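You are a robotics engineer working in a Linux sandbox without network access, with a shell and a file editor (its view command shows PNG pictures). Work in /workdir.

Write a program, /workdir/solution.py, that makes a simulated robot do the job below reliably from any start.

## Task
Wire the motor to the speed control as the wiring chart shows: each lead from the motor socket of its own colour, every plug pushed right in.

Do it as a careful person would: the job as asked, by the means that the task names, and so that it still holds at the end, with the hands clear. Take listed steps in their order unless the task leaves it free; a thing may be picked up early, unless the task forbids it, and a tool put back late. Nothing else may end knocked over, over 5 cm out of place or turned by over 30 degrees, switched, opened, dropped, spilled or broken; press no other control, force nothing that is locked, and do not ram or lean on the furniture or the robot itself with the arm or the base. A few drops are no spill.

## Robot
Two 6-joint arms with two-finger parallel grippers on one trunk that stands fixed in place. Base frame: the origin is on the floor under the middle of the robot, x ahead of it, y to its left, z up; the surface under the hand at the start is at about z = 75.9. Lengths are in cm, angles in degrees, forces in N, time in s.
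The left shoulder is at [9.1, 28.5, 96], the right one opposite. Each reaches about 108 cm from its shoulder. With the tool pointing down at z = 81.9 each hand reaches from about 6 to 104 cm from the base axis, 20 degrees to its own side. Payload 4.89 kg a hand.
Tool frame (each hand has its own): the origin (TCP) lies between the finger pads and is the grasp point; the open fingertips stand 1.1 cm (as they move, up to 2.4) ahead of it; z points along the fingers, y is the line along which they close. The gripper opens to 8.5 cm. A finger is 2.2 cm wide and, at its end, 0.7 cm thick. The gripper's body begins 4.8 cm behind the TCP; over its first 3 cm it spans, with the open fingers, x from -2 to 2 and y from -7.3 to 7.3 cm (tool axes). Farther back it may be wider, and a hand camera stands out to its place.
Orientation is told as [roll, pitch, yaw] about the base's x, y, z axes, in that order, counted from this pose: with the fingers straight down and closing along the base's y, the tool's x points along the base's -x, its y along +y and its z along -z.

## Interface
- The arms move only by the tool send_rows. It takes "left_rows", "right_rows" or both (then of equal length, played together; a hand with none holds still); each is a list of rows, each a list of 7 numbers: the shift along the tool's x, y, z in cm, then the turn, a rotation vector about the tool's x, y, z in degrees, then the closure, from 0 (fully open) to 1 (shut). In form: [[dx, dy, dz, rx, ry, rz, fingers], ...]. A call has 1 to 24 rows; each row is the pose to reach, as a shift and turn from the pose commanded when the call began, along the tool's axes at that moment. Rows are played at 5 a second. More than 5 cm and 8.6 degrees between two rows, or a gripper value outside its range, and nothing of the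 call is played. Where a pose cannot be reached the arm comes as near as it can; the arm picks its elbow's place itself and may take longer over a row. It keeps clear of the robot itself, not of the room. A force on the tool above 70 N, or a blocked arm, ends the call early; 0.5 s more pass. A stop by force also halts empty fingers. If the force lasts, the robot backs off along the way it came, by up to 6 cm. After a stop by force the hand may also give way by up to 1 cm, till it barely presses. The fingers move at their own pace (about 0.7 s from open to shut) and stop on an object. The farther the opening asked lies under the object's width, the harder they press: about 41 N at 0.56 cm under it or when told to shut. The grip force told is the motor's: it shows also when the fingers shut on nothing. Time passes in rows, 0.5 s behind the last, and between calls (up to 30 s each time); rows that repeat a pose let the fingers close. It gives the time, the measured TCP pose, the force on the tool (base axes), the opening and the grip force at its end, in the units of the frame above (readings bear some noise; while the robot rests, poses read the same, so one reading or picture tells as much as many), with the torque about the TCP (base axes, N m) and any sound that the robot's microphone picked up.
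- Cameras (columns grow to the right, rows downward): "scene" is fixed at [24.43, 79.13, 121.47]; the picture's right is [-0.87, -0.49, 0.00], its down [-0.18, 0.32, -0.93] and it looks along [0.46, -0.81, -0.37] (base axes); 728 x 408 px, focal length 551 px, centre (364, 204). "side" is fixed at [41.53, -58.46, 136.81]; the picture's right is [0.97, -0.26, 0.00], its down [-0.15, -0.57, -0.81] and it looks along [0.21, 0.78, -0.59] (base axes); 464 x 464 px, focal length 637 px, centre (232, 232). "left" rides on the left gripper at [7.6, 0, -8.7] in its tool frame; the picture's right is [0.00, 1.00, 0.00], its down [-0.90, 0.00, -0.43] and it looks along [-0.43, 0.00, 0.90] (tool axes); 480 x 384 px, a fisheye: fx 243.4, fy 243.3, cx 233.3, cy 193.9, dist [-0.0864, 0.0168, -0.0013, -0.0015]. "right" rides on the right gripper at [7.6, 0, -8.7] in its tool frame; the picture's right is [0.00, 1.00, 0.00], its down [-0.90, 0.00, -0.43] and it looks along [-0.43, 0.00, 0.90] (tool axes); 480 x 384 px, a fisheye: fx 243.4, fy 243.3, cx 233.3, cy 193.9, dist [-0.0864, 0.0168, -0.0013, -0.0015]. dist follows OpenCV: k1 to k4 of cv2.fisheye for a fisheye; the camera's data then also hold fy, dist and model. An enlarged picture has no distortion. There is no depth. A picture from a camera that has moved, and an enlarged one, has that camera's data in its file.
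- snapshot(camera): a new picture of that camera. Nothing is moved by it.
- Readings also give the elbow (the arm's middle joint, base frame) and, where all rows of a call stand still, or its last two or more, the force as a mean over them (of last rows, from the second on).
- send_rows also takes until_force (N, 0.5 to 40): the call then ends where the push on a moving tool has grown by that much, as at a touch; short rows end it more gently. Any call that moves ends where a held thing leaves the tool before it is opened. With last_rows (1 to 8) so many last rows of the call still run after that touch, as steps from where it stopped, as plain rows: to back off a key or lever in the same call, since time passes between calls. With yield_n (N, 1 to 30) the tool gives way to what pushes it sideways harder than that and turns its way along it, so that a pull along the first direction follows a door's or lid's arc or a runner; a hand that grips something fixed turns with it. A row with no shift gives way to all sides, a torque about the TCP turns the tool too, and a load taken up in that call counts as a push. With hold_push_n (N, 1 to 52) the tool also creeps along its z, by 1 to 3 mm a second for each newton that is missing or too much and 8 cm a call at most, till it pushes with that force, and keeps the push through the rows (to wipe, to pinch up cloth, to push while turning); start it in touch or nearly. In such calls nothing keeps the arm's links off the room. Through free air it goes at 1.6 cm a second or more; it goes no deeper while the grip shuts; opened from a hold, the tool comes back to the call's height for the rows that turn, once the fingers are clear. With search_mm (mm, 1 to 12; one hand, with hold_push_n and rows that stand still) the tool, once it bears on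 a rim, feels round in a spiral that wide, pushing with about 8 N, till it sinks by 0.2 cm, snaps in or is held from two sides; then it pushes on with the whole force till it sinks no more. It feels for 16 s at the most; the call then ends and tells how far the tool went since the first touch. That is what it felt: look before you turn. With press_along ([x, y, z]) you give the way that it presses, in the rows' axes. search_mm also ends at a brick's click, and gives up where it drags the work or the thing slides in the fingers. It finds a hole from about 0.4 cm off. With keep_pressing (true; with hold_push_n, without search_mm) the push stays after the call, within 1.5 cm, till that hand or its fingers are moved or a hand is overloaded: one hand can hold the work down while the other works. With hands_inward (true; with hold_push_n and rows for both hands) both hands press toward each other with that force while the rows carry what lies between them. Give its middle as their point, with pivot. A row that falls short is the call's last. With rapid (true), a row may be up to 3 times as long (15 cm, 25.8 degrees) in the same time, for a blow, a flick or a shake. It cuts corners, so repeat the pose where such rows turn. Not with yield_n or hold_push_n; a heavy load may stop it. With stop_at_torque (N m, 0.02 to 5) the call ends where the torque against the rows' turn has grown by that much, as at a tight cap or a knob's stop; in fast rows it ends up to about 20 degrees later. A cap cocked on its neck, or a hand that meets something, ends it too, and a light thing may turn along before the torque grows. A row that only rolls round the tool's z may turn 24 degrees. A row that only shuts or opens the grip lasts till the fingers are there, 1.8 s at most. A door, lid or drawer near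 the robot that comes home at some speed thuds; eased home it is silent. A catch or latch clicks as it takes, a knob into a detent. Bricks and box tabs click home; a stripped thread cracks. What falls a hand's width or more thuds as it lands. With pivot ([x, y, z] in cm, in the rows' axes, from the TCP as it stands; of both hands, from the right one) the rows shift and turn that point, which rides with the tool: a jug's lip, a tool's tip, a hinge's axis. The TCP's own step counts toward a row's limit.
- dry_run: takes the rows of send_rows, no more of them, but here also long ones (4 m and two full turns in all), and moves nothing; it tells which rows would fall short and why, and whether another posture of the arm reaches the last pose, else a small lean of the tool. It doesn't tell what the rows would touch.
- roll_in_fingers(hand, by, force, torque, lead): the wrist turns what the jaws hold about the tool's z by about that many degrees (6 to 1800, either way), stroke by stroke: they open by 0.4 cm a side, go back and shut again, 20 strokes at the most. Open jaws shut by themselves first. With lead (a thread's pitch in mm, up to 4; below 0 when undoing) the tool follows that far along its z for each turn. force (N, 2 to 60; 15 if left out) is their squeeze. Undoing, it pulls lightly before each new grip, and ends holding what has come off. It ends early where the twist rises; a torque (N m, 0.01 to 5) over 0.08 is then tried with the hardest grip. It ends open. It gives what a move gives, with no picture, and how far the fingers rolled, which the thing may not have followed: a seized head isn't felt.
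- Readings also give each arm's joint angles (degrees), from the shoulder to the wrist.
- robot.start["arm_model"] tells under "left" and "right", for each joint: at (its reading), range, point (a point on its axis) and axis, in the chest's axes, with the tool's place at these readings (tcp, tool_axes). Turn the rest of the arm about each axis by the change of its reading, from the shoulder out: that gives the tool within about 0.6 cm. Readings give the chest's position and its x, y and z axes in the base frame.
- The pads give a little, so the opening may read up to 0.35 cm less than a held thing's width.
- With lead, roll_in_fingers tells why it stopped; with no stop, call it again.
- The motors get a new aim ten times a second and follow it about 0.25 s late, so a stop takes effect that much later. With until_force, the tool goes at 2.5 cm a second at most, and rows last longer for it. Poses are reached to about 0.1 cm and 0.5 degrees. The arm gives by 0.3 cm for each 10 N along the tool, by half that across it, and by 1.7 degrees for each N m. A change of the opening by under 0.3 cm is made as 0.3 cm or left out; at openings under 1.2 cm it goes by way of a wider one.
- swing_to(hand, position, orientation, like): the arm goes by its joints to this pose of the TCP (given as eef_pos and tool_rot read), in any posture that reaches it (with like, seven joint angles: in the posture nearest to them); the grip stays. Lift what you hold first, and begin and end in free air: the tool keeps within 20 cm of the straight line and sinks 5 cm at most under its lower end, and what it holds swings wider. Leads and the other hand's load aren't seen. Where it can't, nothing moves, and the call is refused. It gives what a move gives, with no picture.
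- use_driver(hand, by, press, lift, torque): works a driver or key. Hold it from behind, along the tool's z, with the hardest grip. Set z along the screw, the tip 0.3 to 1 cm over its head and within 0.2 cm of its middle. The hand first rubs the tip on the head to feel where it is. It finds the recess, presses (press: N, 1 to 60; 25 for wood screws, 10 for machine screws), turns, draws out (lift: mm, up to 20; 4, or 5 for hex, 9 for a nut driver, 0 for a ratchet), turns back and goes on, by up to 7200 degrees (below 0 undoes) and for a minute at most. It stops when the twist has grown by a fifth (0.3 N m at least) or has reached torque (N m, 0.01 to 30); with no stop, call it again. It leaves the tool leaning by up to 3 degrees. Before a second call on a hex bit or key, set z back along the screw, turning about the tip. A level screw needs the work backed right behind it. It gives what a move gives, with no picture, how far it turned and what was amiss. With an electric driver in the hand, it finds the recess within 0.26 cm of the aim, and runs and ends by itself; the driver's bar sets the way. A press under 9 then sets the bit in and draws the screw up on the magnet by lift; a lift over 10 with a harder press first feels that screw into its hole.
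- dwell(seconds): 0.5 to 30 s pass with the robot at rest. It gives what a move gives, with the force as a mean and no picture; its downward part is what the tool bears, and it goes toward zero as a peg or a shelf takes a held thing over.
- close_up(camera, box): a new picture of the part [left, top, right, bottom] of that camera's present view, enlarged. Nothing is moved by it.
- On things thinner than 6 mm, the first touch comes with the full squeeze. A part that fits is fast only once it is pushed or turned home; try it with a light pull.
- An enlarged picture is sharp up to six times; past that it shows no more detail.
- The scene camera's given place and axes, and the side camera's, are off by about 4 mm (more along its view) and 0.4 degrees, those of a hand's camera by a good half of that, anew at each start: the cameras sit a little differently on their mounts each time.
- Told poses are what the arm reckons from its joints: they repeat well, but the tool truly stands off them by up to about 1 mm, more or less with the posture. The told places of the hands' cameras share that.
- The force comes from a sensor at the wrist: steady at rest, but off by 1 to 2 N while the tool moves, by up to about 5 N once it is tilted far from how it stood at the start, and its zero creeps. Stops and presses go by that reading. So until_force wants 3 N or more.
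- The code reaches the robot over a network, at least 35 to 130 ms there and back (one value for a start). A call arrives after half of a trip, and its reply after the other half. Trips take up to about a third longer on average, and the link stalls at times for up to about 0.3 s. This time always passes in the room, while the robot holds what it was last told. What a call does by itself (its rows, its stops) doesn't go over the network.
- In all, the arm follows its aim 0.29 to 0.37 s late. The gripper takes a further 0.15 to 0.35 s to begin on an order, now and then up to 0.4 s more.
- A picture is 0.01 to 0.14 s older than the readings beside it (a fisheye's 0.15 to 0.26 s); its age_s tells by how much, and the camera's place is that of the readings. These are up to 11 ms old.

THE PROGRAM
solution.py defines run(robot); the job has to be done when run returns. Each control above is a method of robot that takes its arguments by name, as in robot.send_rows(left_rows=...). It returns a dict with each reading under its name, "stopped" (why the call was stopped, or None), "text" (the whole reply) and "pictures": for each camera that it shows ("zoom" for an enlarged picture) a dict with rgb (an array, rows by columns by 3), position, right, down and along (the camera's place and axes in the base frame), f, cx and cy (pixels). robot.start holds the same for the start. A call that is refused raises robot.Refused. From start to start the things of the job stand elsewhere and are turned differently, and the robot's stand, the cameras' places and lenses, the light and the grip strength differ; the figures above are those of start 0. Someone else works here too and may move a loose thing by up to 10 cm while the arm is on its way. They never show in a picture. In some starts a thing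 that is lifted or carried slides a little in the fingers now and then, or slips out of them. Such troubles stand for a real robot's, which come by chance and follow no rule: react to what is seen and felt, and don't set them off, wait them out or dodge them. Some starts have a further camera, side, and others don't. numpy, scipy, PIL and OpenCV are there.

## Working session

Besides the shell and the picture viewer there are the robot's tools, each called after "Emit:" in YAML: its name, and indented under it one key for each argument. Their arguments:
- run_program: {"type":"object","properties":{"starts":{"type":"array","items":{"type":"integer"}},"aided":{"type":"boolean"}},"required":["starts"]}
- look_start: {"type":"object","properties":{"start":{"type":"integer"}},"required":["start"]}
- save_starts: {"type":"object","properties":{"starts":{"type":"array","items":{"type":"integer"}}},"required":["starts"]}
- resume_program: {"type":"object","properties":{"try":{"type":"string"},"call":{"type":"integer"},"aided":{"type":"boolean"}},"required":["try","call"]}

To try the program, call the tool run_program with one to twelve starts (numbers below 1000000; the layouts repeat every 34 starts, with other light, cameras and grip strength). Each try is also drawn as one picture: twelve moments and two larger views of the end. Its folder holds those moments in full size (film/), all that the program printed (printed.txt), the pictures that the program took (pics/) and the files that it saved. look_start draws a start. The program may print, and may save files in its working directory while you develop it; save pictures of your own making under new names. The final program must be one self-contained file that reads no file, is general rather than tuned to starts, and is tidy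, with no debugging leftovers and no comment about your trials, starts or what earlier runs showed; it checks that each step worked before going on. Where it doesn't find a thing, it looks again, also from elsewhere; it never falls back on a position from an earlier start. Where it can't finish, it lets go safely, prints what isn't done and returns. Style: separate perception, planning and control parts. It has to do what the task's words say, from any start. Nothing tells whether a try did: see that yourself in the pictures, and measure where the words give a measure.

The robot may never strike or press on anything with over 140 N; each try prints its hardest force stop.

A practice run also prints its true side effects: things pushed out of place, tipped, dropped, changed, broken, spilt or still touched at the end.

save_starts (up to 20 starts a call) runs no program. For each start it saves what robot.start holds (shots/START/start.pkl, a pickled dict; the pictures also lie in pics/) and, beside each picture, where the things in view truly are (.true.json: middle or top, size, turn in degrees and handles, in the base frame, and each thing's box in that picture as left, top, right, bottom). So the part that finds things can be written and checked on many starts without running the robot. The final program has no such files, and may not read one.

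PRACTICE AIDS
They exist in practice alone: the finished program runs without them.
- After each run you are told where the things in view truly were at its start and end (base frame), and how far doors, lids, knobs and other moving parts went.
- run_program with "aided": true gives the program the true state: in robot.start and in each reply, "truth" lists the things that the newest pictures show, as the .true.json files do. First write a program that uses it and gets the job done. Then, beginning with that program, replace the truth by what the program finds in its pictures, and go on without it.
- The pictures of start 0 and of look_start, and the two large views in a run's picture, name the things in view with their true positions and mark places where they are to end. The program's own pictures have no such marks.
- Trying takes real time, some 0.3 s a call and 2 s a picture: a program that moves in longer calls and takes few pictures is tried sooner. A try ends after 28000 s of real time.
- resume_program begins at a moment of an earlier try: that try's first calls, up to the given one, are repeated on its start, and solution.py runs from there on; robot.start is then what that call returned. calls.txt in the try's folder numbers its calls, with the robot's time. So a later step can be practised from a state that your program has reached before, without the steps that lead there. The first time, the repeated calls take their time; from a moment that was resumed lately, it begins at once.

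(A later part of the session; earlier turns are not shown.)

```bash
cd /workdir; cat src/10_head.py src/80_job.py
```

```text
"""Wire the motor to the speed control with five patch leads, as the wiring chart shows.

Lengths are in cm, angles in degrees, forces in N. The file has three parts:
perception (pictures in, places out), planning (places in, poses out) and control
(everything that talks to the robot).
"""
import itertools
from dataclasses import dataclass

import cv2
import numpy as np
from scipy import ndimage
from scipy.optimize import least_squares, linear_sum_assignment
from scipy.spatial.transform import Rotation

COLOURS = ("red", "blue", "yellow", "black", "white")
BENCH_Z = 75.9

# The two boxes.
BOX_HALF_WIDTH, BOX_DEPTH, BOX_HEIGHT = 9.4, 8.0, 7.03
SOCKET_PITCH, SOCKET_HEIGHT, DISC_RADIUS, HOLE_RADIUS = 3.6, 4.0, 1.18, 0.2
PATCH_SETBACK, NAME_SETBACK, NAME_HEIGHT = 4.58, 1.38, 5.92

# A plug, measured from the middle of its body; the pin points forward.
BODY_HALF_LENGTH, BODY_HALF_WIDTH, PIN_LENGTH, SLEEVE_LENGTH = 1.5, 0.65, 1.4, 1.0
CORD_RADIUS, CORD_LENGTH = 0.2, 36.0

UP = np.array([0.0, 0.0, 1.0])


# ======================================================================================
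# Geometry
# ======================================================================================

def turn(axis, degrees):
    return Rotation.from_euler(axis, degrees, degrees=True).as_matrix()


def wrap(degrees):
    return (degrees + 180.0) % 360.0 - 180.0


def heading(vector):
    return float(np.degrees(np.arctan2(vector[1], vector[0])))


@dataclass
class Frame:
    """An origin with three axes (the columns of a rotation)."""
    origin: np.ndarray
    axes: np.ndarray

    @staticmethod
    def level(origin, yaw):
        return Frame(np.array(origin, float), turn("z", yaw))

    @property
    def yaw(self):
        return heading(self.axes[:, 0])

    def point(self, x, y=0.0, z=0.0):
        return self.outer(np.stack(np.broadcast_arrays(x, y, z), -1))

    def outer(self, local):
        return self.origin + np.asarray(local) @ self.axes.T

    def inner(self, points):
        return (np.asarray(points) - self.origin) @ self.axes

    def shifted(self, shift):
        return Frame(self.origin + shift, self.axes)

    def moved(self, x, y=0.0, z=0.0):
        return Frame(self.point(x, y, z), self.axes)

    def holding(self, local):
        """The frame that is given as `local` in this one."""
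        return Frame(self.outer(local.origin), self.axes @ local.axes)

    def relative(self, other):
        """`other` as seen from this frame."""
        return Frame(self.inner(other.origin), self.axes.T @ other.axes)

    def inverse(self):
        return Frame(-self.origin @ self.axes, self.axes.T)


@dataclass
class Block:
    """A solid that spans three ranges along a frame's axes."""
    frame: Frame
    xs: tuple
    ys: tuple
    zs: tuple

    @property
    def corners(self):
        return self.frame.outer(list(itertools.product(self.xs, self.ys, self.zs)))

    def distance(self, points):
        """From the solid to the nearest of the points; below 0 if one is inside."""
        local, limits = self.frame.inner(points), np.array([self.xs, self.ys, self.zs])
        beyond = np.maximum(limits[:, 0] - local, local - limits[:, 1])
        return float((np.linalg.norm(np.maximum(beyond, 0), axis=-1) + np.minimum(beyond.max(-1), 0)).min())


class Job:
    """Finds the boxes, reads the chart and plugs the leads in one end at a time."""

    def __init__(self, robot):
        self.robot = robot
        self.arms = [Arm(robot, side) for side in ("left", "right")]
        self.active, self.workers = None, []
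        self.boxes, self.sockets = {}, []
        self.view, self.loose, self.mirages = None, [], []

    def use(self, arm):
        """Clears the bench for one arm."""
        for other in self.arms:
            if other is not arm:
                other.park()
        self.active = arm
        return arm

    @property
    def bench(self):
        return self.boxes["control"]

    @property
    def solids(self):
        return fixtures(self.boxes) + [plug_solid(s.seat) for s in self.sockets if s.filled]

    # ---------------------------------------------------------------- boxes and chart

    def chart_guesses(self):
        """Where the speed control may be: by the first pictures, then by looking round."""
        def ranked(pictures):
            found = [f for data in pictures.values() for f in find_charts(Picture(data))]
            return [frame for _, frame in sorted(found, key=lambda f: -f[0])[:3]]

        yield from ranked(self.robot.start["pictures"])
        self.use(None)
        for camera in set(self.robot.start["pictures"]) - {arm.side for arm in self.arms}:
            yield from ranked(self.robot.snapshot(camera=camera)["pictures"])
        for arm, yaw in itertools.product(self.arms, (0, -45, 45)):
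            self.use(None)
            arm.go(Frame(arm.pose.origin, turn("z", yaw) @ turn("y", -30)), settle=2)
            yield from ranked(self.robot.snapshot(camera=arm.side)["pictures"])

    def find_boxes(self):
        for guess in self.chart_guesses():
            arm = max(self.arms, key=lambda a: a.reach.margin(camera_at(guess.point(-19, -8, 36), guess.yaw)))
            pose = overview_pose(arm.reach, guess, -8, lean=20)
            if pose is None:
                continue
            self.use(arm).open_to(FULL_OPENING)
            arm.travel(pose, settle=2)
            picture = arm.look(Block(guess, (0, BOX_DEPTH), (-35, 14), (0, BOX_HEIGHT)).corners)
            for _, control in find_charts(picture)[:1]:
                motor = find_motor_box(picture, control)
                if motor is not None and self.read_boxes({"control": control, "motor": motor}):
                    return True
        return False

    def read_boxes(self, guesses):
        """Measures both boxes and reads which colour goes into each of their sockets."""
        def ease(arm, name):
            return min(arm.reach.margin(pose) for pose in survey_poses(guesses[name]))

        self.boxes, self.sockets, self.workers = dict(guesses), [], []
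        for arm in self.arms:
            arm.sightings = []
        for name, read in (("control", read_chart), ("motor", socket_colours)):
            picture = self.survey(max(self.arms, key=lambda arm: ease(arm, name)), name)
            if picture is None:
                return False
            colours, sureness = read(picture, self.boxes[name])
            log(name, self.boxes[name].origin, self.boxes[name].yaw, colours, sureness)
            if sureness < 0.3:
                return False
            self.sockets += [Socket(name, colour, Frame(point, self.boxes[name].axes))
                             for colour, point in zip(colours, socket_points(self.boxes[name]))]
        for arm in self.arms:
            name = max(guesses, key=lambda name: ease(arm, name))
            if arm not in self.workers and ease(arm, name) > 0:
                self.survey(arm, name)
        return True

    def survey(self, arm, name):
        """Measures a box and how the arm's camera sits; gives a picture of the box, or None."""
        box, sightings = self.boxes[name], []
        self.use(arm).open_to(FULL_OPENING)
        for pose in survey_poses(box):
            if arm.reach.allows(pose) and arm.travel(pose, settle=2):
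                picture = arm.look(Block(box, (0, 6), (-10.5, 10.5), (2, BOX_HEIGHT)).corners)
                pixels, clarity = find_sockets(picture, box, 1.5)
                sightings.append(Sighting(name, picture, picture.told, pixels, clarity > 0.9))
                log('survey', arm.side, name, clarity)
        if len(sightings) < 2 or not np.any([s.clear for s in sightings], axis=0).all():
            return None
        boxes, error, misfit = fit_survey(arm.sightings + sightings, self.boxes)
        log('fit', arm.side, error, misfit * 1000)
        if misfit > 0.003:
            return None
        if not any(s.box == name for s in self.sockets):
            self.boxes[name] = boxes[name]
        arm.sightings += sightings
        arm.mount_error = error
        if arm not in self.workers:
            self.workers.append(arm)
        picture = sightings[0].picture
        picture.frame = remounted(picture.told, error)
        return picture

    # ---------------------------------------------------------------- loose plugs

    def find_plugs(self):
        """Looks for the loose plugs, from more sides while some are missing."""
        wanted = [s.colour for s in self.sockets if not s.filled]
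        middle = self.bench.inner(self.boxes["motor"].origin)[1] / 2
        self.loose, self.view = [], None
        for y, strips in ((middle, (-27, 0, 27)), (middle - 20, (-18, 4)), (middle + 20, (-4, 22))):
            arm = self.active if self.view is None else max(
                self.workers, key=lambda a: a.reach.margin(camera_at(self.bench.point(-19, y, 36), self.bench.yaw)))
            pose = overview_pose(arm.reach, self.bench, y)
            if pose is None:
                continue
            self.use(arm).open_to(FULL_OPENING)
            arm.travel(pose, settle=2)
            pictures = [arm.look(Block(self.bench, (-20, 1), (y + s - 15, y + s + 15), (0,)).corners) for s in strips]
            view = BenchView(pictures, self.bench, (-24, 4), (middle - 47, middle + 47), 0.15, self.solids)
            self.view = self.view or view
            found = sorted(self.loose + view.plugs(set(wanted)), key=lambda plug: -plug.score)
            self.loose = [plug for i, plug in enumerate(found) if not any(map(plug.is_same, found[:i] + self.mirages))]
            log('plugs', self, self.loose)
            clear = [plug.colour for plug in self.loose if plug.score > 0.65]
            if all(clear.count(colour) >= wanted.count(colour) for colour in wanted):
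                break

    def look_closely(self, arm, plug):
        """The plug as seen from straight above, or None if it is not there, and that view."""
        pose = close_view_pose(arm.reach, plug.frame, 24, self.solids)
        if pose is None:
            return None, None
        arm.open_to(2.4)
        arm.travel(pose, settle=2)
        picture = arm.look(Block(plug.frame, (-6.5, 6.5), (-6.5, 6.5), (0,)).corners)
        view = BenchView([picture], plug.frame, (-7, 7), (-7, 7), 0.08, self.solids)
        found = view.plugs(COLOURS, least=0.4)
        log('close', self, found)
        again = next(filter(plug.is_same, found), None)
        self.loose = [other for other in found if other.score > 0.6 and other is not again]
        if again is None:
            self.mirages.append(plug)
        return again, view

    def pick_up(self, arm, plug, grasp):
        """Closes the fingers on a lying plug; gives its frame in the hand, or None."""
        above, landing, place = grasp.way_in
        arm.open_to(grasp.opening)
        if not arm.travel(above):
            return None
        arm.move(landing, step=0.5, until_force=5)
        if grasp.entry and np.linalg.norm(arm.pose.origin - landing.origin) < 0.55:
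            arm.move(place.shifted(arm.pose.origin - landing.origin), step=0.4, until_force=5)
        log('down', arm.pose.relative(place).origin, arm.reading['stopped'] is not None)
        if np.linalg.norm(arm.pose.origin - place.origin) < 0.6:
            arm.grip(0)
            log('grip', arm.opening, arm.reading[arm.side + '_grasp_force'])
            if arm.holds_plug:
                return Frame(arm.pose.inner(plug.frame.origin) * [1, 0, 1], grasp.grip.axes)
        arm.release(grasp.opening)
        return None

    def carry(self, arm, *goals):
        """Takes the held plug through these hand poses, gently; tells whether it came along."""
        arrived = arm.move(*goals, step=0.5, until_force=7, settle=2)
        log('carry', arrived, arm.opening, arm.reading['stopped'])
        return arrived and arm.holds_plug

    def carry_over(self, arm, goal):
        """Carries the plug to a hand pose, at a height where it passes over everything on the bench."""
        rise = max(CARRY_Z - arm.pose.origin[2], 0)
        lifted = arm.pose.moved(-0.2 * rise, 0, rise)
        return self.carry(arm, lifted, goal.shifted(UP * max(CARRY_Z - goal.origin[2], 0)), goal)

    def lay_down(self, arm, plug, grip, socket):
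        """Lays the held plug on a clear spot, from which it can be taken to its socket."""
        takers = [a for a in self.workers if lean_to_reach(a.reach, socket) is not None]
        solids = self.solids + [plug_solid(other.frame) for other in self.loose]

        def is_usable(spot):
            leave, take = holding_pose(spot, grip), holding_pose(spot, grip_of())
            return (arm.reach.allows(leave, 0.5) and any(a.reach.allows(take, 1.5) for a in takers)
                    and min(clearance(leave, arm.opening + 1, solids), clearance(take, 2.4, solids)) > 0.4)

        spot = next(filter(is_usable, free_spots(plug, self.bench, self.view)), None)
        log('spot', spot and self.bench.relative(spot))
        if spot is not None:
            lifted = arm.pose.shifted(self.bench.axes @ [-2.0, 0, 1.7])
            goal = holding_pose(spot.shifted(1.7 * UP), grip)
            midway = Frame((lifted.origin + goal.origin) / 2, goal.axes)
            if np.linalg.norm(goal.origin - lifted.origin) < 12 and clearance(midway, arm.opening, self.solids) > 0.5:
                self.carry(arm, lifted, goal)
            else:
                self.carry_over(arm, goal)
        self.let_go(arm)

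    def let_go(self, arm):
        """Lowers whatever the fingers hold to the bench, opens them and lifts the hand."""
        if arm.opening > 0.3:
            lowest = BENCH_Z + FINGER_REACH + OVER_CORDS
            arm.move(arm.pose.shifted(UP * (lowest - arm.pose.origin[2])), step=0.3, until_force=3)
        arm.release()

    # ---------------------------------------------------------------- plugging in

    def choose_arm(self, plug, socket):
        def fitness(arm):
            takes = max(arm.reach.margin(holding_pose(plug.frame, grip_of(about))) for about in (0, 180))
            gives = arm.reach.margin(holding_pose(socket.seat, grip_of()))
            return takes > 0, lean_to_reach(arm.reach, socket) is not None, min(takes, gives, 3.0), arm is self.active
        return max(self.workers, key=fitness)

    def connect(self, plug, socket):
        """One try at getting a plug into its socket; it may only get the plug to a better place."""
        arm = self.use(self.choose_arm(plug, socket))
        plug, view = self.look_closely(arm, plug)
        if plug is None:
            return
        solids = self.solids + [plug_solid(other.frame) for other in self.loose]
        grasp = plan_grasp(plug, arm.reach, solids, view, lean_to_reach(arm.reach, socket) or 0, socket.tries)
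        log('grasp', arm.side, grasp and (grasp.opening, grasp.cost, grasp.entry, grasp.hand.relative(plug.frame)))
        if grasp is None:
            return self.make_room(plug, view)
        grip = self.pick_up(arm, plug, grasp)
        if grip is None:
            return
        for _ in range(2):
            if not (can_insert(arm.reach, socket, grip, self.solids)
                    and self.carry_over(arm, holding_pose(socket.seat.moved(-10.4, 0, 3.6), grip))):
                break
            grip = self.check_grip(arm, grip)
            if can_insert(arm.reach, socket, grip, self.solids) and self.insert(arm, socket, grip):
                return
        if arm.holds_plug:
            self.lay_down(arm, plug, grip, socket)
        else:
            self.let_go(arm)

    def check_grip(self, arm, grip):
        """How the plug sits in the hand now. What looks odd is checked against other backgrounds."""
        changes = []
        for _ in range(3):
            expected = arm.pose.holding(grip)
            picture = arm.look(Block(expected, (-2.8, 3.8), (-1.2, 1.2), (-0.7, 0.7)).corners)
            change, clarity = fit_held(picture, expected)
            log('held', change, clarity)
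            changes.append(change if clarity > 0.55 else np.zeros(4))
            usual = clarity > 0.55 and (np.abs(changes[0]) < [0.3, 0.25, 0.1, 1.5]).all()
            if usual or len(changes) == 3 or not self.carry(arm, arm.pose.shifted(-1.1 * UP)):
                break
        *shift, pitch = np.median(changes, axis=0)
        return grip.holding(Frame(np.array(shift), turn("y", pitch)))

    def insert(self, arm, socket, grip):
        """Feels the held plug into the hole and pushes it home; if that fails the hand backs off."""
        def pose(depth, y=0.0, z=0.0):
            return holding_pose(socket.seat.moved(depth - PIN_LENGTH, y, z), grip)

        if not self.carry(arm, pose(-2.4, 0, 3.6), pose(-2.4), pose(-1.3)):
            return False
        hole, clarity = find_hole(self.look_at_hole(arm, socket), socket.frame)
        y = socket.frame.inner(hole)[1] if clarity > 0.8 else 0.0
        log('hole', y, clarity)
        for dy, dz in PROBES:
            arm.move(pose(-0.5, y + dy, dz), pose(0.65, y + dy, dz), step=0.15, until_force=9)
            log('probe', dy, dz, socket.frame.inner(arm.pose.holding(grip).point(2.9)), arm.reading['stopped'] is not None)
            if socket.depth_of(arm.pose.holding(grip)) > 0.3:
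                if self.push_home(arm, socket, grip):
                    return True
                break
            arm.move(pose(-0.6, y + dy, dz), step=0.5)
        arm.move(pose(-3.0), step=0.5)
        return False

    def push_home(self, arm, socket, grip):
        """Pushes a plug whose pin is in the hole till it snaps in, rocking it if it binds, and lets go."""
        arm.hears("snap")
        arm.move(arm.pose.shifted(2.0 * socket.frame.axes[:, 0]), step=0.2, until_force=20)
        home = arm.hears("snap")
        log('push', socket.depth_of(arm.pose.holding(grip)), home)
        if not home:
            pin = arm.pose.holding(grip).moved(BODY_HALF_LENGTH + 1.0)
            arm.move(*(pin.holding(Frame(np.array([push, 0, 0]), turn("y", pitch))).holding(pin.relative(arm.pose))
                       for push, pitch in ROCKING))
            home = arm.hears("snap")
            log('rock', socket.depth_of(arm.pose.holding(grip)), home, arm.force)
        if home:
            socket.filled = True
            arm.release()
        return home

    def look_at_hole(self, arm, socket):
        return arm.look(Block(socket.frame, (0,), (-2, 2), (-2, 2)).corners)

    # ---------------------------------------------------------------- checking

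    def look_from(self, pose):
        """The arm that gets its camera to a pose most easily, now there."""
        arm = self.use(max(self.workers, key=lambda a: (min(a.reach.margin(pose), 1.0), a is self.active)))
        arm.open_to(FULL_OPENING)
        arm.travel(pose, settle=2)
        return arm

    def check_seats(self):
        """Looks at every filled socket and sees to those that are not; tells whether all were fine."""
        fine = True
        for name, box in self.boxes.items():
            unchecked = [s for s in self.sockets if s.filled and s.box == name]
            for y in (0, 6, -6):
                if not unchecked:
                    break
                arm = self.look_from(camera_at(box.point(-5, y, 25), box.yaw, 12))
                picture = arm.look(Block(box, (-6, 1), (-9, 9), (SOCKET_HEIGHT,)).corners)
                gaps = [seat_gap(picture, socket.seat) for socket in unchecked]
                log('seats', name, gaps)
                for socket, (gap, clarity) in zip(unchecked, gaps):
                    if clarity > 0.85 and gap > 0.28:
                        self.push_again(socket, gap)
                        fine = False
                unchecked = [socket for socket, (_, clarity) in zip(unchecked, gaps) if clarity <= 0.85]
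            for socket in unchecked:
                arm = self.look_from(survey_poses(socket.frame.moved(0, 0, -SOCKET_HEIGHT))[0])
                if find_hole(self.look_at_hole(arm, socket), socket.frame)[1] > 0.95:
                    socket.filled = fine = False
        return fine

    def take_seated(self, socket, gap=0.0):
        """Closes the fingers on a plug that is in a socket; gives the arm and the plug's frame in the hand, or None."""
        arm = self.use(max(self.workers, key=lambda a: a.reach.margin(holding_pose(socket.seat, grip_of()))))
        grip = grip_of(lean=lean_to_reach(arm.reach, socket) or 0, offset=-0.4)
        hand = holding_pose(socket.seat.moved(-gap), grip)
        arm.open_to(2.2)
        if arm.travel(hand.moved(0, 0, 6)) and arm.move(hand, step=0.5, until_force=5):
            arm.grip(0)
            if arm.holds_plug:
                return arm, grip
        arm.release()
        return arm, None

    def push_again(self, socket, gap):
        """Pushes a plug home that stands out of its socket."""
        arm, grip = self.take_seated(socket, gap)
        if grip is not None and not self.push_home(arm, socket, grip):
            arm.release()

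    def make_room(self, plug, view):
        """Moves the plug away that is most in the way of taking this one, even one that is plugged in."""
        def apart(frame):
            return np.linalg.norm((frame.origin - plug.frame.origin)[:2])

        socket = min((s for s in self.sockets if s.filled), key=lambda s: apart(s.seat.moved(-1)), default=None)
        log('room', socket and socket.colour)
        if socket is not None and apart(socket.seat.moved(-1)) < 6:
            arm, grip = self.take_seated(socket)
            if grip is not None:
                arm.move(arm.pose.shifted(-3.0 * socket.frame.axes[:, 0]), step=0.3, until_force=20)
                if socket.depth_of(arm.pose.holding(grip)) < -0.5:
                    socket.filled = False
                    self.lay_down(arm, Plug(socket.colour, socket.seat, 1.0), grip, socket)
                else:
                    arm.release()

    # ---------------------------------------------------------------- the whole job

    def wire(self):
        for _ in range(MAX_TRIES):
            complete = all(s.filled for s in self.sockets)
            if complete or [arm for arm in self.arms if arm.hears("pop")]:
                if self.check_seats() and complete:
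                    return
                continue
            self.find_plugs()
            pairs = pair_up(self.loose, self.sockets)
            if not pairs and not self.mirages:
                return
            if not pairs:
                self.mirages = []
                continue
            plug, socket = next_pair(pairs, self.sockets)
            log('NEXT', self, [plug], socket.box, socket.tries)
            self.connect(plug, socket)
            socket.tries += 1


def run(robot):
    job = Job(robot)
    if job.find_boxes():
        job.wire()
    else:
        print("Not done: the speed control's chart and the motor's sockets could not be read.")
    job.use(None)
    for socket in job.sockets:
        if not socket.filled:
            print(f"Not done: the {socket.colour} lead is not plugged into the {socket.box} box.")
```

```bash
cd /workdir; cat src/20_picture.py src/40_plugs.py src/50_reach.py
```

```text
# ======================================================================================
# Perception
# ======================================================================================

class Picture:
    """An image together with the camera that took it."""

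    def __init__(self, data):
        self.rgb = np.asarray(data["rgb"], np.float32)
        self.frame = Frame(np.array(data["position"], float),
                           np.column_stack([data["right"], data["down"], data["along"]]))
        self.focal = np.array([data["f"], data.get("fy", data["f"])])
        self.centre = np.array([data["cx"], data["cy"]]) - 0.5
        self.dist = data["dist"] if data.get("model") == "fisheye" else None

    def pixels(self, local):
        """Where points that are given in the camera's own frame appear."""
        across, depth = local[..., :2], local[..., 2:]
        if self.dist is None:
            return self.centre + self.focal * across / np.maximum(depth, 1e-3)
        radius = np.maximum(np.linalg.norm(across, axis=-1, keepdims=True), 1e-9)
        angle = np.minimum(np.arctan2(radius, depth), 1.4)
        bent = angle * (1 + sum(k * angle ** (2 * i + 2) for i, k in enumerate(self.dist)))
        return self.centre + self.focal * across / radius * bent

    def project(self, points):
        return self.pixels(self.frame.inner(points))

    def sample(self, points, image=None):
        """The image at a 2D array of points, and which of them lie inside it."""
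        at = self.project(points).astype(np.float32)
        height, width = self.rgb.shape[:2]
        inside = (at >= 0).all(-1) & (at <= [width - 1, height - 1]).all(-1)
        at = np.clip(at, -2, max(height, width) + 1)
        return cv2.remap(self.rgb if image is None else image, at[..., 0], at[..., 1],
                         cv2.INTER_LINEAR, borderMode=cv2.BORDER_REPLICATE), inside


def ramp(value, low, high):
    return np.clip((value - low) / (high - low), 0.0, 1.0)


def hues(rgb):
    """How red, blue and yellow each pixel is, from 0 to 1."""
    r, g, b = rgb[..., 0], rgb[..., 1], rgb[..., 2]
    top = rgb.max(-1) + 0.04 * rgb.max()
    return {"red": ramp((r - np.maximum(g, b) - np.maximum(g - b, 0)) / top, 0.15, 0.4),
            "blue": ramp((b - np.maximum(r, 0.5 * (r + g))) / top, 0.12, 0.35),
            "yellow": ramp((np.minimum(r, g) - b - 0.5 * np.abs(r - g)) / top, 0.13, 0.33)}


def name_colours(samples):
    """Names five colour samples, each differently; also gives the worst fit, from 0 to 1."""
    samples = np.asarray(samples, float)
    brightest = samples[samples.min(1).argmax()]
    balanced = samples / np.maximum(brightest, 1.0)
    fit = hues(balanced)
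    fit["black"] = 1 - ramp(balanced.max(1), 0.3, 0.6)
    fit["white"] = ramp(balanced.min(1), 0.6, 0.95)
    table = np.column_stack([fit[colour] for colour in COLOURS])
    rows, columns = linear_sum_assignment(-table)
    return [COLOURS[c] for c in columns], float(table[rows, columns].min())


def find_charts(picture):
    """Likely frames of the speed control, found by the colour patches on its top, with their scores.

    A box's frame stands on the bench under its middle socket; x points into the box.
    """
    step, top_z = 0.3, BENCH_Z + BOX_HEIGHT
    x, y = np.meshgrid(np.arange(-20, 125, step), np.arange(-115, 115, step), indexing="ij")
    ground = np.dstack([x, y, np.full_like(x, top_z)])
    flat, inside = picture.sample(ground)
    blobs = []
    for strength in hues(flat).values():
        mask = ndimage.binary_opening((strength > 0.6) & inside, np.ones((4, 4)))
        _, _, stats, middles = cv2.connectedComponentsWithStats(mask.astype(np.uint8))
        areas = stats[:, cv2.CC_STAT_AREA] * step ** 2
        blobs.append([ground[0, 0, :2] + step * m[::-1] for m in middles[(areas > 2.5) & (areas < 10)]])
    found = []
    for trio in map(np.array, itertools.product(*blobs)):
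        if np.ptp(trio, axis=0).max() > 5 * SOCKET_PITCH:
            continue
        for places in itertools.permutations(range(-2, 3), 3):
            design = np.column_stack([np.ones(3), places])
            middle, stride = np.linalg.lstsq(design, trio, rcond=None)[0]
            miss = np.abs(design @ [middle, stride] - trio).max() + abs(np.linalg.norm(stride) - SOCKET_PITCH)
            box = Frame.level([*middle, BENCH_Z], heading(stride) - 90).moved(-PATCH_SETBACK)
            if miss < 0.6 and box.axes[:, 0] @ box.origin > 0:
                found.append((name_colours(chart_patches(picture, box))[1] * chart_paper(picture, box) - 0.5 * miss, box))
    return sorted((f for f in found if f[0] > 0.3), key=lambda f: -f[0])


def chart_patches(picture, control):
    """The colours of the chart's five patches, from right to left."""
    x, y = np.meshgrid(PATCH_SETBACK + np.linspace(-0.6, 0.6, 7), np.linspace(-0.7, 0.7, 7))
    return [np.median(picture.sample(control.point(x, y + k * SOCKET_PITCH, BOX_HEIGHT))[0], axis=(0, 1))
            for k in range(-2, 3)]


def chart_paper(picture, control):
    """How evenly white the chart is before and behind each of its patches, from 0 to 1."""
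    levels = []
    for k, rows in itertools.product(range(-2, 3), (np.linspace(0.8, 3.0, 9), np.linspace(6.1, 7.3, 5))):
        x, y = np.meshgrid(rows, k * SOCKET_PITCH + np.linspace(-1.5, 1.5, 13))
        paper, inside = picture.sample(control.point(x, y, BOX_HEIGHT))
        levels.append(np.percentile(paper.min(-1) * inside, 70))
    return float(ramp(min(levels) / max(*levels, 1.0), 0.4, 0.8))


# Rectangles round a plug as (weight, range along it, range to either side of it).
BODY_SHAPE = ((0.7, (-1.45, 1.45), (0.25, 0.62)), (0.1, (-1.45, 1.45), (-1, 0.25)), (0.3, (-3.2, -1.6), (-1, 0.2)),
              (-0.5, (-1.5, 1.5), (0.8, 1.3)), (-0.3, (1.7, 2.8), (0.2, 0.7)), (-0.2, (3.1, 4.2), (-1, 0.3)),
              (-0.2, (-2.8, -1.7), (0.5, 0.9)))
PIN_SHAPE = ((1.0, (1.9, 2.8), (-1, 0.2)), (-0.5, (1.9, 2.8), (0.4, 0.8)), (-0.5, (3.3, 4.2), (-1, 0.25)))


@dataclass
class Plug:
    """A plug's frame lies in the middle of its body, with x along the pin."""
    colour: str
    frame: Frame
    score: float

    def is_same(self, other):
        return self.colour == other.colour and np.linalg.norm(self.frame.origin - other.frame.origin) < 2.5


def match(image, shape, step, yaw=0.0):
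    """For each place: the weighted sum of the image's means over a shape's rectangles."""
    half = int(np.abs([(*along, across[1]) for _, along, across in shape]).max() / step) + 3
    x, y = np.mgrid[-half:half + 1, -half:half + 1] * step
    cos, sin = np.cos(np.radians(yaw)), np.sin(np.radians(yaw))
    along, across = cos * x + sin * y, np.abs(cos * y - sin * x)
    kernel = np.zeros(x.shape, np.float32)
    for weight, (back, front), (near, far) in shape:
        part = (ramp(np.minimum(along - back, front - along), -step, step)
                * ramp(np.minimum(across - near, far - across), -step, step))
        kernel += weight * part / part.sum()
    return cv2.filter2D(image, -1, kernel)


def local_mean(image, weight, radius):
    size = (2 * radius + 1,) * 2
    weight = weight.astype(np.float32)
    return cv2.blur(image * weight, size) / (cv2.blur(weight, size) + 1e-4)


def opened(image, width, step):
    """The image without the bright parts that are narrower than `width`."""
    size = 2 * round(width / step / 2) + 1
    return cv2.morphologyEx(image.astype(np.float32), cv2.MORPH_OPEN,
                            cv2.getStructuringElement(cv2.MORPH_ELLIPSE, (size, size)))


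def lead_maps(flat, seen, step):
    """For each lead colour, how much each cell of a flattened view of the bench looks like it."""
    bench = np.percentile(flat[seen], 70, axis=0) if seen.any() else np.full(3, 200.0)
    relative = cv2.GaussianBlur((flat / np.maximum(bench, 1.0)).astype(np.float32), (0, 0), 0.05 / step)
    maps = hues(np.minimum(relative, 1.3))
    coloured = np.minimum(sum(maps.values()), 1)
    dark = 1 - ramp(relative.max(-1), 0.44, 0.58)
    maps["black"] = (dark - opened(dark, 3.0, step)) * (1 - ramp(np.ptp(relative, axis=-1), 0.08, 0.13))
    # White is brighter and bluer than the bench is in full light, and stands out of its own shadow.
    pale = seen & (relative.min(-1) > 0.7) & (ndimage.maximum_filter(coloured, 2 * round(0.15 / step) + 1) < 0.2)
    shade = np.log(relative + 0.01) @ np.float32([-1, 0, 2])
    bare = pale
    for _ in range(3):
        lift = shade - local_mean(shade, bare, round(3.0 / step))
        bare = pale & (lift > -0.025) & (lift < 0.09)
    lift += 0.1 * ramp(flat[..., 2], 235, 250)
    maps["white"] = pale * ramp(lift, 0.02, 0.09) * ramp(shade - opened(shade, 1.9, step), 0.03, 0.09)
    return {colour: (value * seen).astype(np.float32) for colour, value in maps.items()}


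def pin_map(flat, step):
    """How much each cell looks like bare metal: a grey line that is darker than what lies beside it."""
    grey = cv2.GaussianBlur(np.log(flat.mean(-1) + 10), (0, 0), 0.07 / step)
    return ramp(-opened(-grey, 0.7, step) - grey, 0.05, 0.2) * (1 - np.minimum(sum(hues(flat).values()), 1))


class BenchView:
    """Pictures flattened onto a level frame's x and y, at the height of the plugs' middles."""

    def __init__(self, pictures, frame, xs, ys, step, solids=(), height=BODY_HALF_WIDTH):
        self.frame, self.step = Frame.level([*frame.origin[:2], BENCH_Z + height], frame.yaw), step
        self.corner = np.array([xs[0], ys[0]])
        points = self.frame.point(*np.meshgrid(np.arange(*xs, step), np.arange(*ys, step), indexing="ij"))
        self.flat, self.maps = np.zeros(points.shape, np.float32), {}
        offset = np.full(points.shape[:2], np.inf)
        for picture in pictures:
            flat, seen = picture.sample(points)
            hidden = np.zeros(picture.rgb.shape[:2], np.uint8)
            for solid in solids:
                outline = np.clip(picture.project(solid.corners), -1e4, 1e4)
                cv2.fillConvexPoly(hidden, cv2.convexHull(np.round(outline).astype(np.int32)), 1)
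            seen &= picture.sample(points, hidden)[0] == 0
            off_centre = np.abs(picture.project(points) / picture.rgb.shape[1::-1] - 0.5).max(-1)
            better = seen & (off_centre < offset)
            offset[better], self.flat[better] = off_centre[better], flat[better]
            for name, value in {**lead_maps(flat, seen, step), "pin": pin_map(flat, step)}.items():
                self.maps[name] = np.where(better, value, self.maps.get(name, 0)).astype(np.float32)
        self.seen = np.isfinite(offset)

    def plugs(self, colours, least=0.5):
        """The plugs of these colours that show, the clearest first."""
        yaws, found = np.arange(0, 360, 10), []
        pins = np.clip([match(self.maps["pin"], PIN_SHAPE, self.step, yaw) for yaw in yaws], 0, 0.5)
        for colour in colours:
            bulk = 0.5 * (self.maps[colour] + opened(self.maps[colour], 0.7, self.step))
            scores = np.array([match(bulk, BODY_SHAPE, self.step, yaw) for yaw in yaws]) * (0.75 + 0.7 * pins)
            best = scores.max(0) * self.seen
            while best.max() > least:
                i, j = np.unravel_index(best.argmax(), best.shape)
                k = scores[:, i, j].argmax()
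                yaw = yaws[k] + 10 * (peak(np.roll(scores[:, i, j], 1 - k)[:3])[0][0] - 1)
                origin = self.frame.point(*(self.corner + self.step * np.array([i, j])))
                found.append(Plug(colour, Frame.level(origin, self.frame.yaw + yaw), float(best[i, j])))
                tail = np.round([j, i] - 2.0 * turn("z", yaw)[1::-1, 0] / self.step).astype(int)
                cv2.line(best, (int(j), int(i)), tail.tolist(), 0, round(4.4 / self.step))
        return sorted(found, key=lambda plug: -plug.score)

    def strength(self, colours, points):
        """How much of these colours shows at a 2D array of points; 0 outside the view."""
        at = ((self.frame.inner(points)[..., :2] - self.corner) / self.step).astype(np.float32)
        image = np.minimum(sum(self.maps[colour] for colour in colours), 1)
        return cv2.remap(image, at[..., 1], at[..., 0], cv2.INTER_LINEAR)


def find_hole(picture, socket):
    """Where a socket's hole appears on the face, as a point, and how clearly."""
    step = 0.025
    y, z = np.meshgrid(np.arange(-80, 81) * step, np.arange(-80, 81) * step)
    edges = edge_field(picture.sample(socket.point(0, y, z))[0], step)
    response = ring_response(edges, DISC_RADIUS, 0.07, step, 2) + ring_response(edges, HOLE_RADIUS, 0.03, step, 1)
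    (i, j), clarity = peak(response[56:105, 56:105])
    return socket.point(0, (j - 24) * step, (i - 24) * step), clarity


def edge_maps(flat, step):
    """How clearly edges run across and along a flattened picture's first axis, from 0 to 1."""
    smooth = cv2.GaussianBlur(np.log(flat + 30), (0, 0), 1.0)
    return (g / (g + 1.5) for g in np.linalg.norm(np.gradient(smooth, step, axis=(0, 1)), axis=-1))


def seat_gap(picture, seat):
    """How far a plug stands out from its seat, as seen from above, and how clearly a plug shows there."""
    step = 0.025
    x, y = np.meshgrid(np.arange(-200, 101) * step, np.arange(-50, 51) * step, indexing="ij")
    crosswise, lengthwise = edge_maps(picture.sample(seat.point(x, y, 0.45))[0], step)
    crosswise, lengthwise = ndimage.maximum_filter1d(crosswise, 3, 0), ndimage.maximum_filter1d(lengthwise, 9, 1)
    ends = [(0.6, (-1.52, -1.48), (0.3, 0.55)), (0.4, (1.48, 1.52), (-1, 0.5)), (-0.5, (-1.2, 1.2), (-1, 0.3))]
    sides = [(0.8, (-1.35, 0.6), (0.62, 0.68)), (-0.5, (-2.8, -1.8), (0.62, 0.68))]
    (row, _), clarity = peak((match(crosswise, ends, step) + match(lengthwise, sides, step))[140:215, 44:57])
    return (60 - row) * step, clarity


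# The edges of a held plug that its own camera sees: the pin's tip, the top of the body's front and the
# bottom of its rear. Each has the middle and the radius of its rounding, and shapes for crosswise and
# lengthwise edges.
HELD_EDGES = (
    ((2.80, 0.0, 0.12), [(1, (-0.01, 0.01), (-1, 0.06))],
     [(0.8, (-0.55, -0.2), (0.14, 0.17)), (-0.8, (0.1, 0.45), (0.14, 0.17))]),
    ((1.32, 0.47, 0.18), [(1, (-0.01, 0.01), (-1, 0.5))],
     [(0.4, (0.1, 0.45), (0.14, 0.17)), (-0.4, (-0.45, -0.1), (0.14, 0.17))]),
    ((-1.28, -0.44, -0.18), [(1, (-0.01, 0.01), (0.42, 0.5))],
     [(0.3, (0.15, 0.35), (0.58, 0.64)), (-0.3, (-0.35, -0.1), (0.58, 0.64))]))


def fit_held(picture, expected):
    """How far a held plug is off its expected frame (x, y, z, pitch), and how clearly its edges show."""
    step, first = 0.02, -4.8
    x, y = np.meshgrid(np.arange(first, 5.5, step), np.arange(-45, 46) * step, indexing="ij")
    crosswise, lengthwise = edge_maps(picture.sample(expected.point(x, y))[0], step)
    scores = [(match(crosswise, ends, step) + match(lengthwise, sides, step))[:, 33:58]
              for _, ends, sides in HELD_EDGES]
    camera = expected.inner(picture.frame.origin)

    def rows(along, height, pitch):
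        """Where the edges show if the plug has slid forward, has risen and tips down by so much."""
        cos, sin = np.cos(np.radians(pitch)), np.sin(np.radians(pitch))
        for (forward, up, radius), _, _ in HELD_EDGES:
            ahead = (along + forward) * cos + up * sin - camera[0]
            below = camera[2] - height + (along + forward) * sin - up * cos
            slope = np.tan(np.arctan2(ahead, below) + radius / np.hypot(ahead, below))
            yield (camera[0] + slope * camera[2] - first) / step

    spread = np.array([0.3, 0.08, 4.0])
    trials = np.meshgrid(np.linspace(-1.2, 1.2, 61), np.linspace(-0.6, 0.6, 21), np.linspace(-25, 25, 41))
    trial_rows = [np.clip(np.round(r).astype(int), 5, len(x) - 6).ravel() for r in rows(*trials)]
    oddness = np.sqrt(sum((t.ravel() / s) ** 2 for t, s in zip(trials, spread)))
    total = sum(ndimage.maximum_filter1d(s, 3, axis=0)[r] for s, r in zip(scores, trial_rows))
    trial, column = np.unravel_index((total - 0.03 * oddness[:, None]).argmax(), total.shape)
    left = max(column - 2, 0)
    peaks = [peak(s[r[trial] - 4:r[trial] + 5, left:column + 3]) for s, r in zip(scores, trial_rows)]
    seen = np.array([r[trial] - 4 + place[0] for r, (place, _) in zip(trial_rows, peaks)])
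    along, height, pitch = least_squares(
        lambda v: np.concatenate([np.arcsinh((list(rows(*v)) - seen) / [0.7, 0.7, 1.2]), v / spread]), np.zeros(3)).x
    sideways = (left + peaks[0][0][1] - 12) * step
    shift = turn("y", pitch)[:, 0] * along + [0, sideways, height]
    return np.append(shift, pitch), min(clarity for _, clarity in peaks)


# ======================================================================================
# Planning
# ======================================================================================
# A hand's frame lies at the TCP with x forward (away from the camera), y left and z up
# when the fingers point down, so it is level with a plug that it holds.

TOOL_IN_HAND = np.diag([-1.0, 1.0, -1.0])
CAMERA_BEHIND, CAMERA_ABOVE = 7.6, 8.7
FINGER_REACH, FINGER_HALF_WIDTH, FULL_OPENING = 2.4, 1.1, 8.53


class Reach:
    """Which hand poses an arm can take with its elbow up."""

    def __init__(self, model, chest):
        points, axes = np.array(model["point"]), np.array(model["axis"])
        self.shoulder = chest.outer(points[0])
        self.span = sum(np.linalg.norm(np.cross(points[i + 1] - points[i], axes[1]))
                        for i in (2, 3))
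        self.wrist_link = (points[6] - points[5]) @ axes[5]
        wrist = points[5] + self.wrist_link * axes[5]
        self.wrist_link = abs(self.wrist_link)
        self.hand_link = np.linalg.norm(wrist - model["tcp"])
        self.offset = (wrist - points[0]) @ axes[1]

    def _arm_plane(self, hand):
        wrist = hand.point(0, 0, self.hand_link) - self.shoulder
        radius = max(np.hypot(*wrist[:2]), abs(self.offset) + 1e-3)
        return wrist, turn("z", heading(wrist) - np.degrees(np.arcsin(self.offset / radius)))

    def margin(self, hand):
        """By how much the pose stays clear of the stretched and of the folded arm."""
        wrist, plane = self._arm_plane(hand)
        link = np.cross(plane[:, 1], hand.axes[:, 2])
        joint = (wrist - self.wrist_link * link / np.linalg.norm(link)) @ plane
        distance = np.hypot(joint[0], joint[2])
        return min(self.span - 0.8 - distance, distance - 17.0, joint[0] - 2.0)

    def twist(self, hand):
        """The angle of the last joint, which has about half a turn each way."""
        return wrap(hand.yaw - heading(self._arm_plane(hand)[1][:, 0]))

    def round_shoulder(self, start, goal, share):
        """A point of the line from start to goal, pushed outward where that line cuts close by the shoulder."""
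        point = start + share * (goal - start)
        radius, *ends = (np.linalg.norm((p - self.shoulder)[:2]) for p in (point, start, goal))
        outward = (point - self.shoulder) * [1, 1, 0] / radius
        return point + outward * max(min(*ends, 33.0) - radius, 0.0)

    def allows(self, hand, spare=0.0):
        return self.margin(hand) > spare and abs(self.twist(hand)) < 170


def camera_at(point, yaw, lean=0.0):
    """The hand pose that puts its camera at a point, with the fingers leaning forward by `lean`."""
    return Frame(np.array(point), turn("z", yaw) @ turn("y", -lean)).moved(CAMERA_BEHIND, 0, -CAMERA_ABOVE)


def survey_poses(box):
    """Three views of a box's face from different sides; together they show the camera's offset."""
    return [camera_at(box.point(-15, 0, 23), box.yaw, 24),
            camera_at(box.point(-14.5, 6, 24), box.yaw - 35), camera_at(box.point(-14.5, -6, 24), box.yaw + 35)]


def overview_pose(reach, bench, y, lean=0.0):
    """A pose for looking down on the leads from as near to `y` along the boxes as the arm gets."""
    for shift, back in sorted(itertools.product(range(-30, 31, 3), (-19, -14, -24)),
                              key=lambda option: abs(option[0]) + 0.5 * abs(option[1] + 19)):
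        pose = camera_at(bench.point(back, y + shift, 36), bench.yaw, lean)
        if reach.allows(pose, 1.0):
            return pose
    return None


def close_view_pose(reach, frame, height, solids):
    """A pose with the camera as straight over a frame, and as well in line with it, as the arm gets."""
    options = itertools.product((0, 45, -45, 90, -90, 135, -135, 180), (0, 4, -4, 8, -8), (0, 4, -4, 8, -8))
    for yaw, x, y in sorted(options, key=lambda option: abs(option[0]) + 40 * np.hypot(*option[1:])):
        pose = camera_at([*frame.point(x, y)[:2], BENCH_Z + height], frame.yaw + yaw)
        if reach.allows(pose, 0.5) and clearance(pose, 2.4, solids) > 1.0:
            return pose
    return None
```

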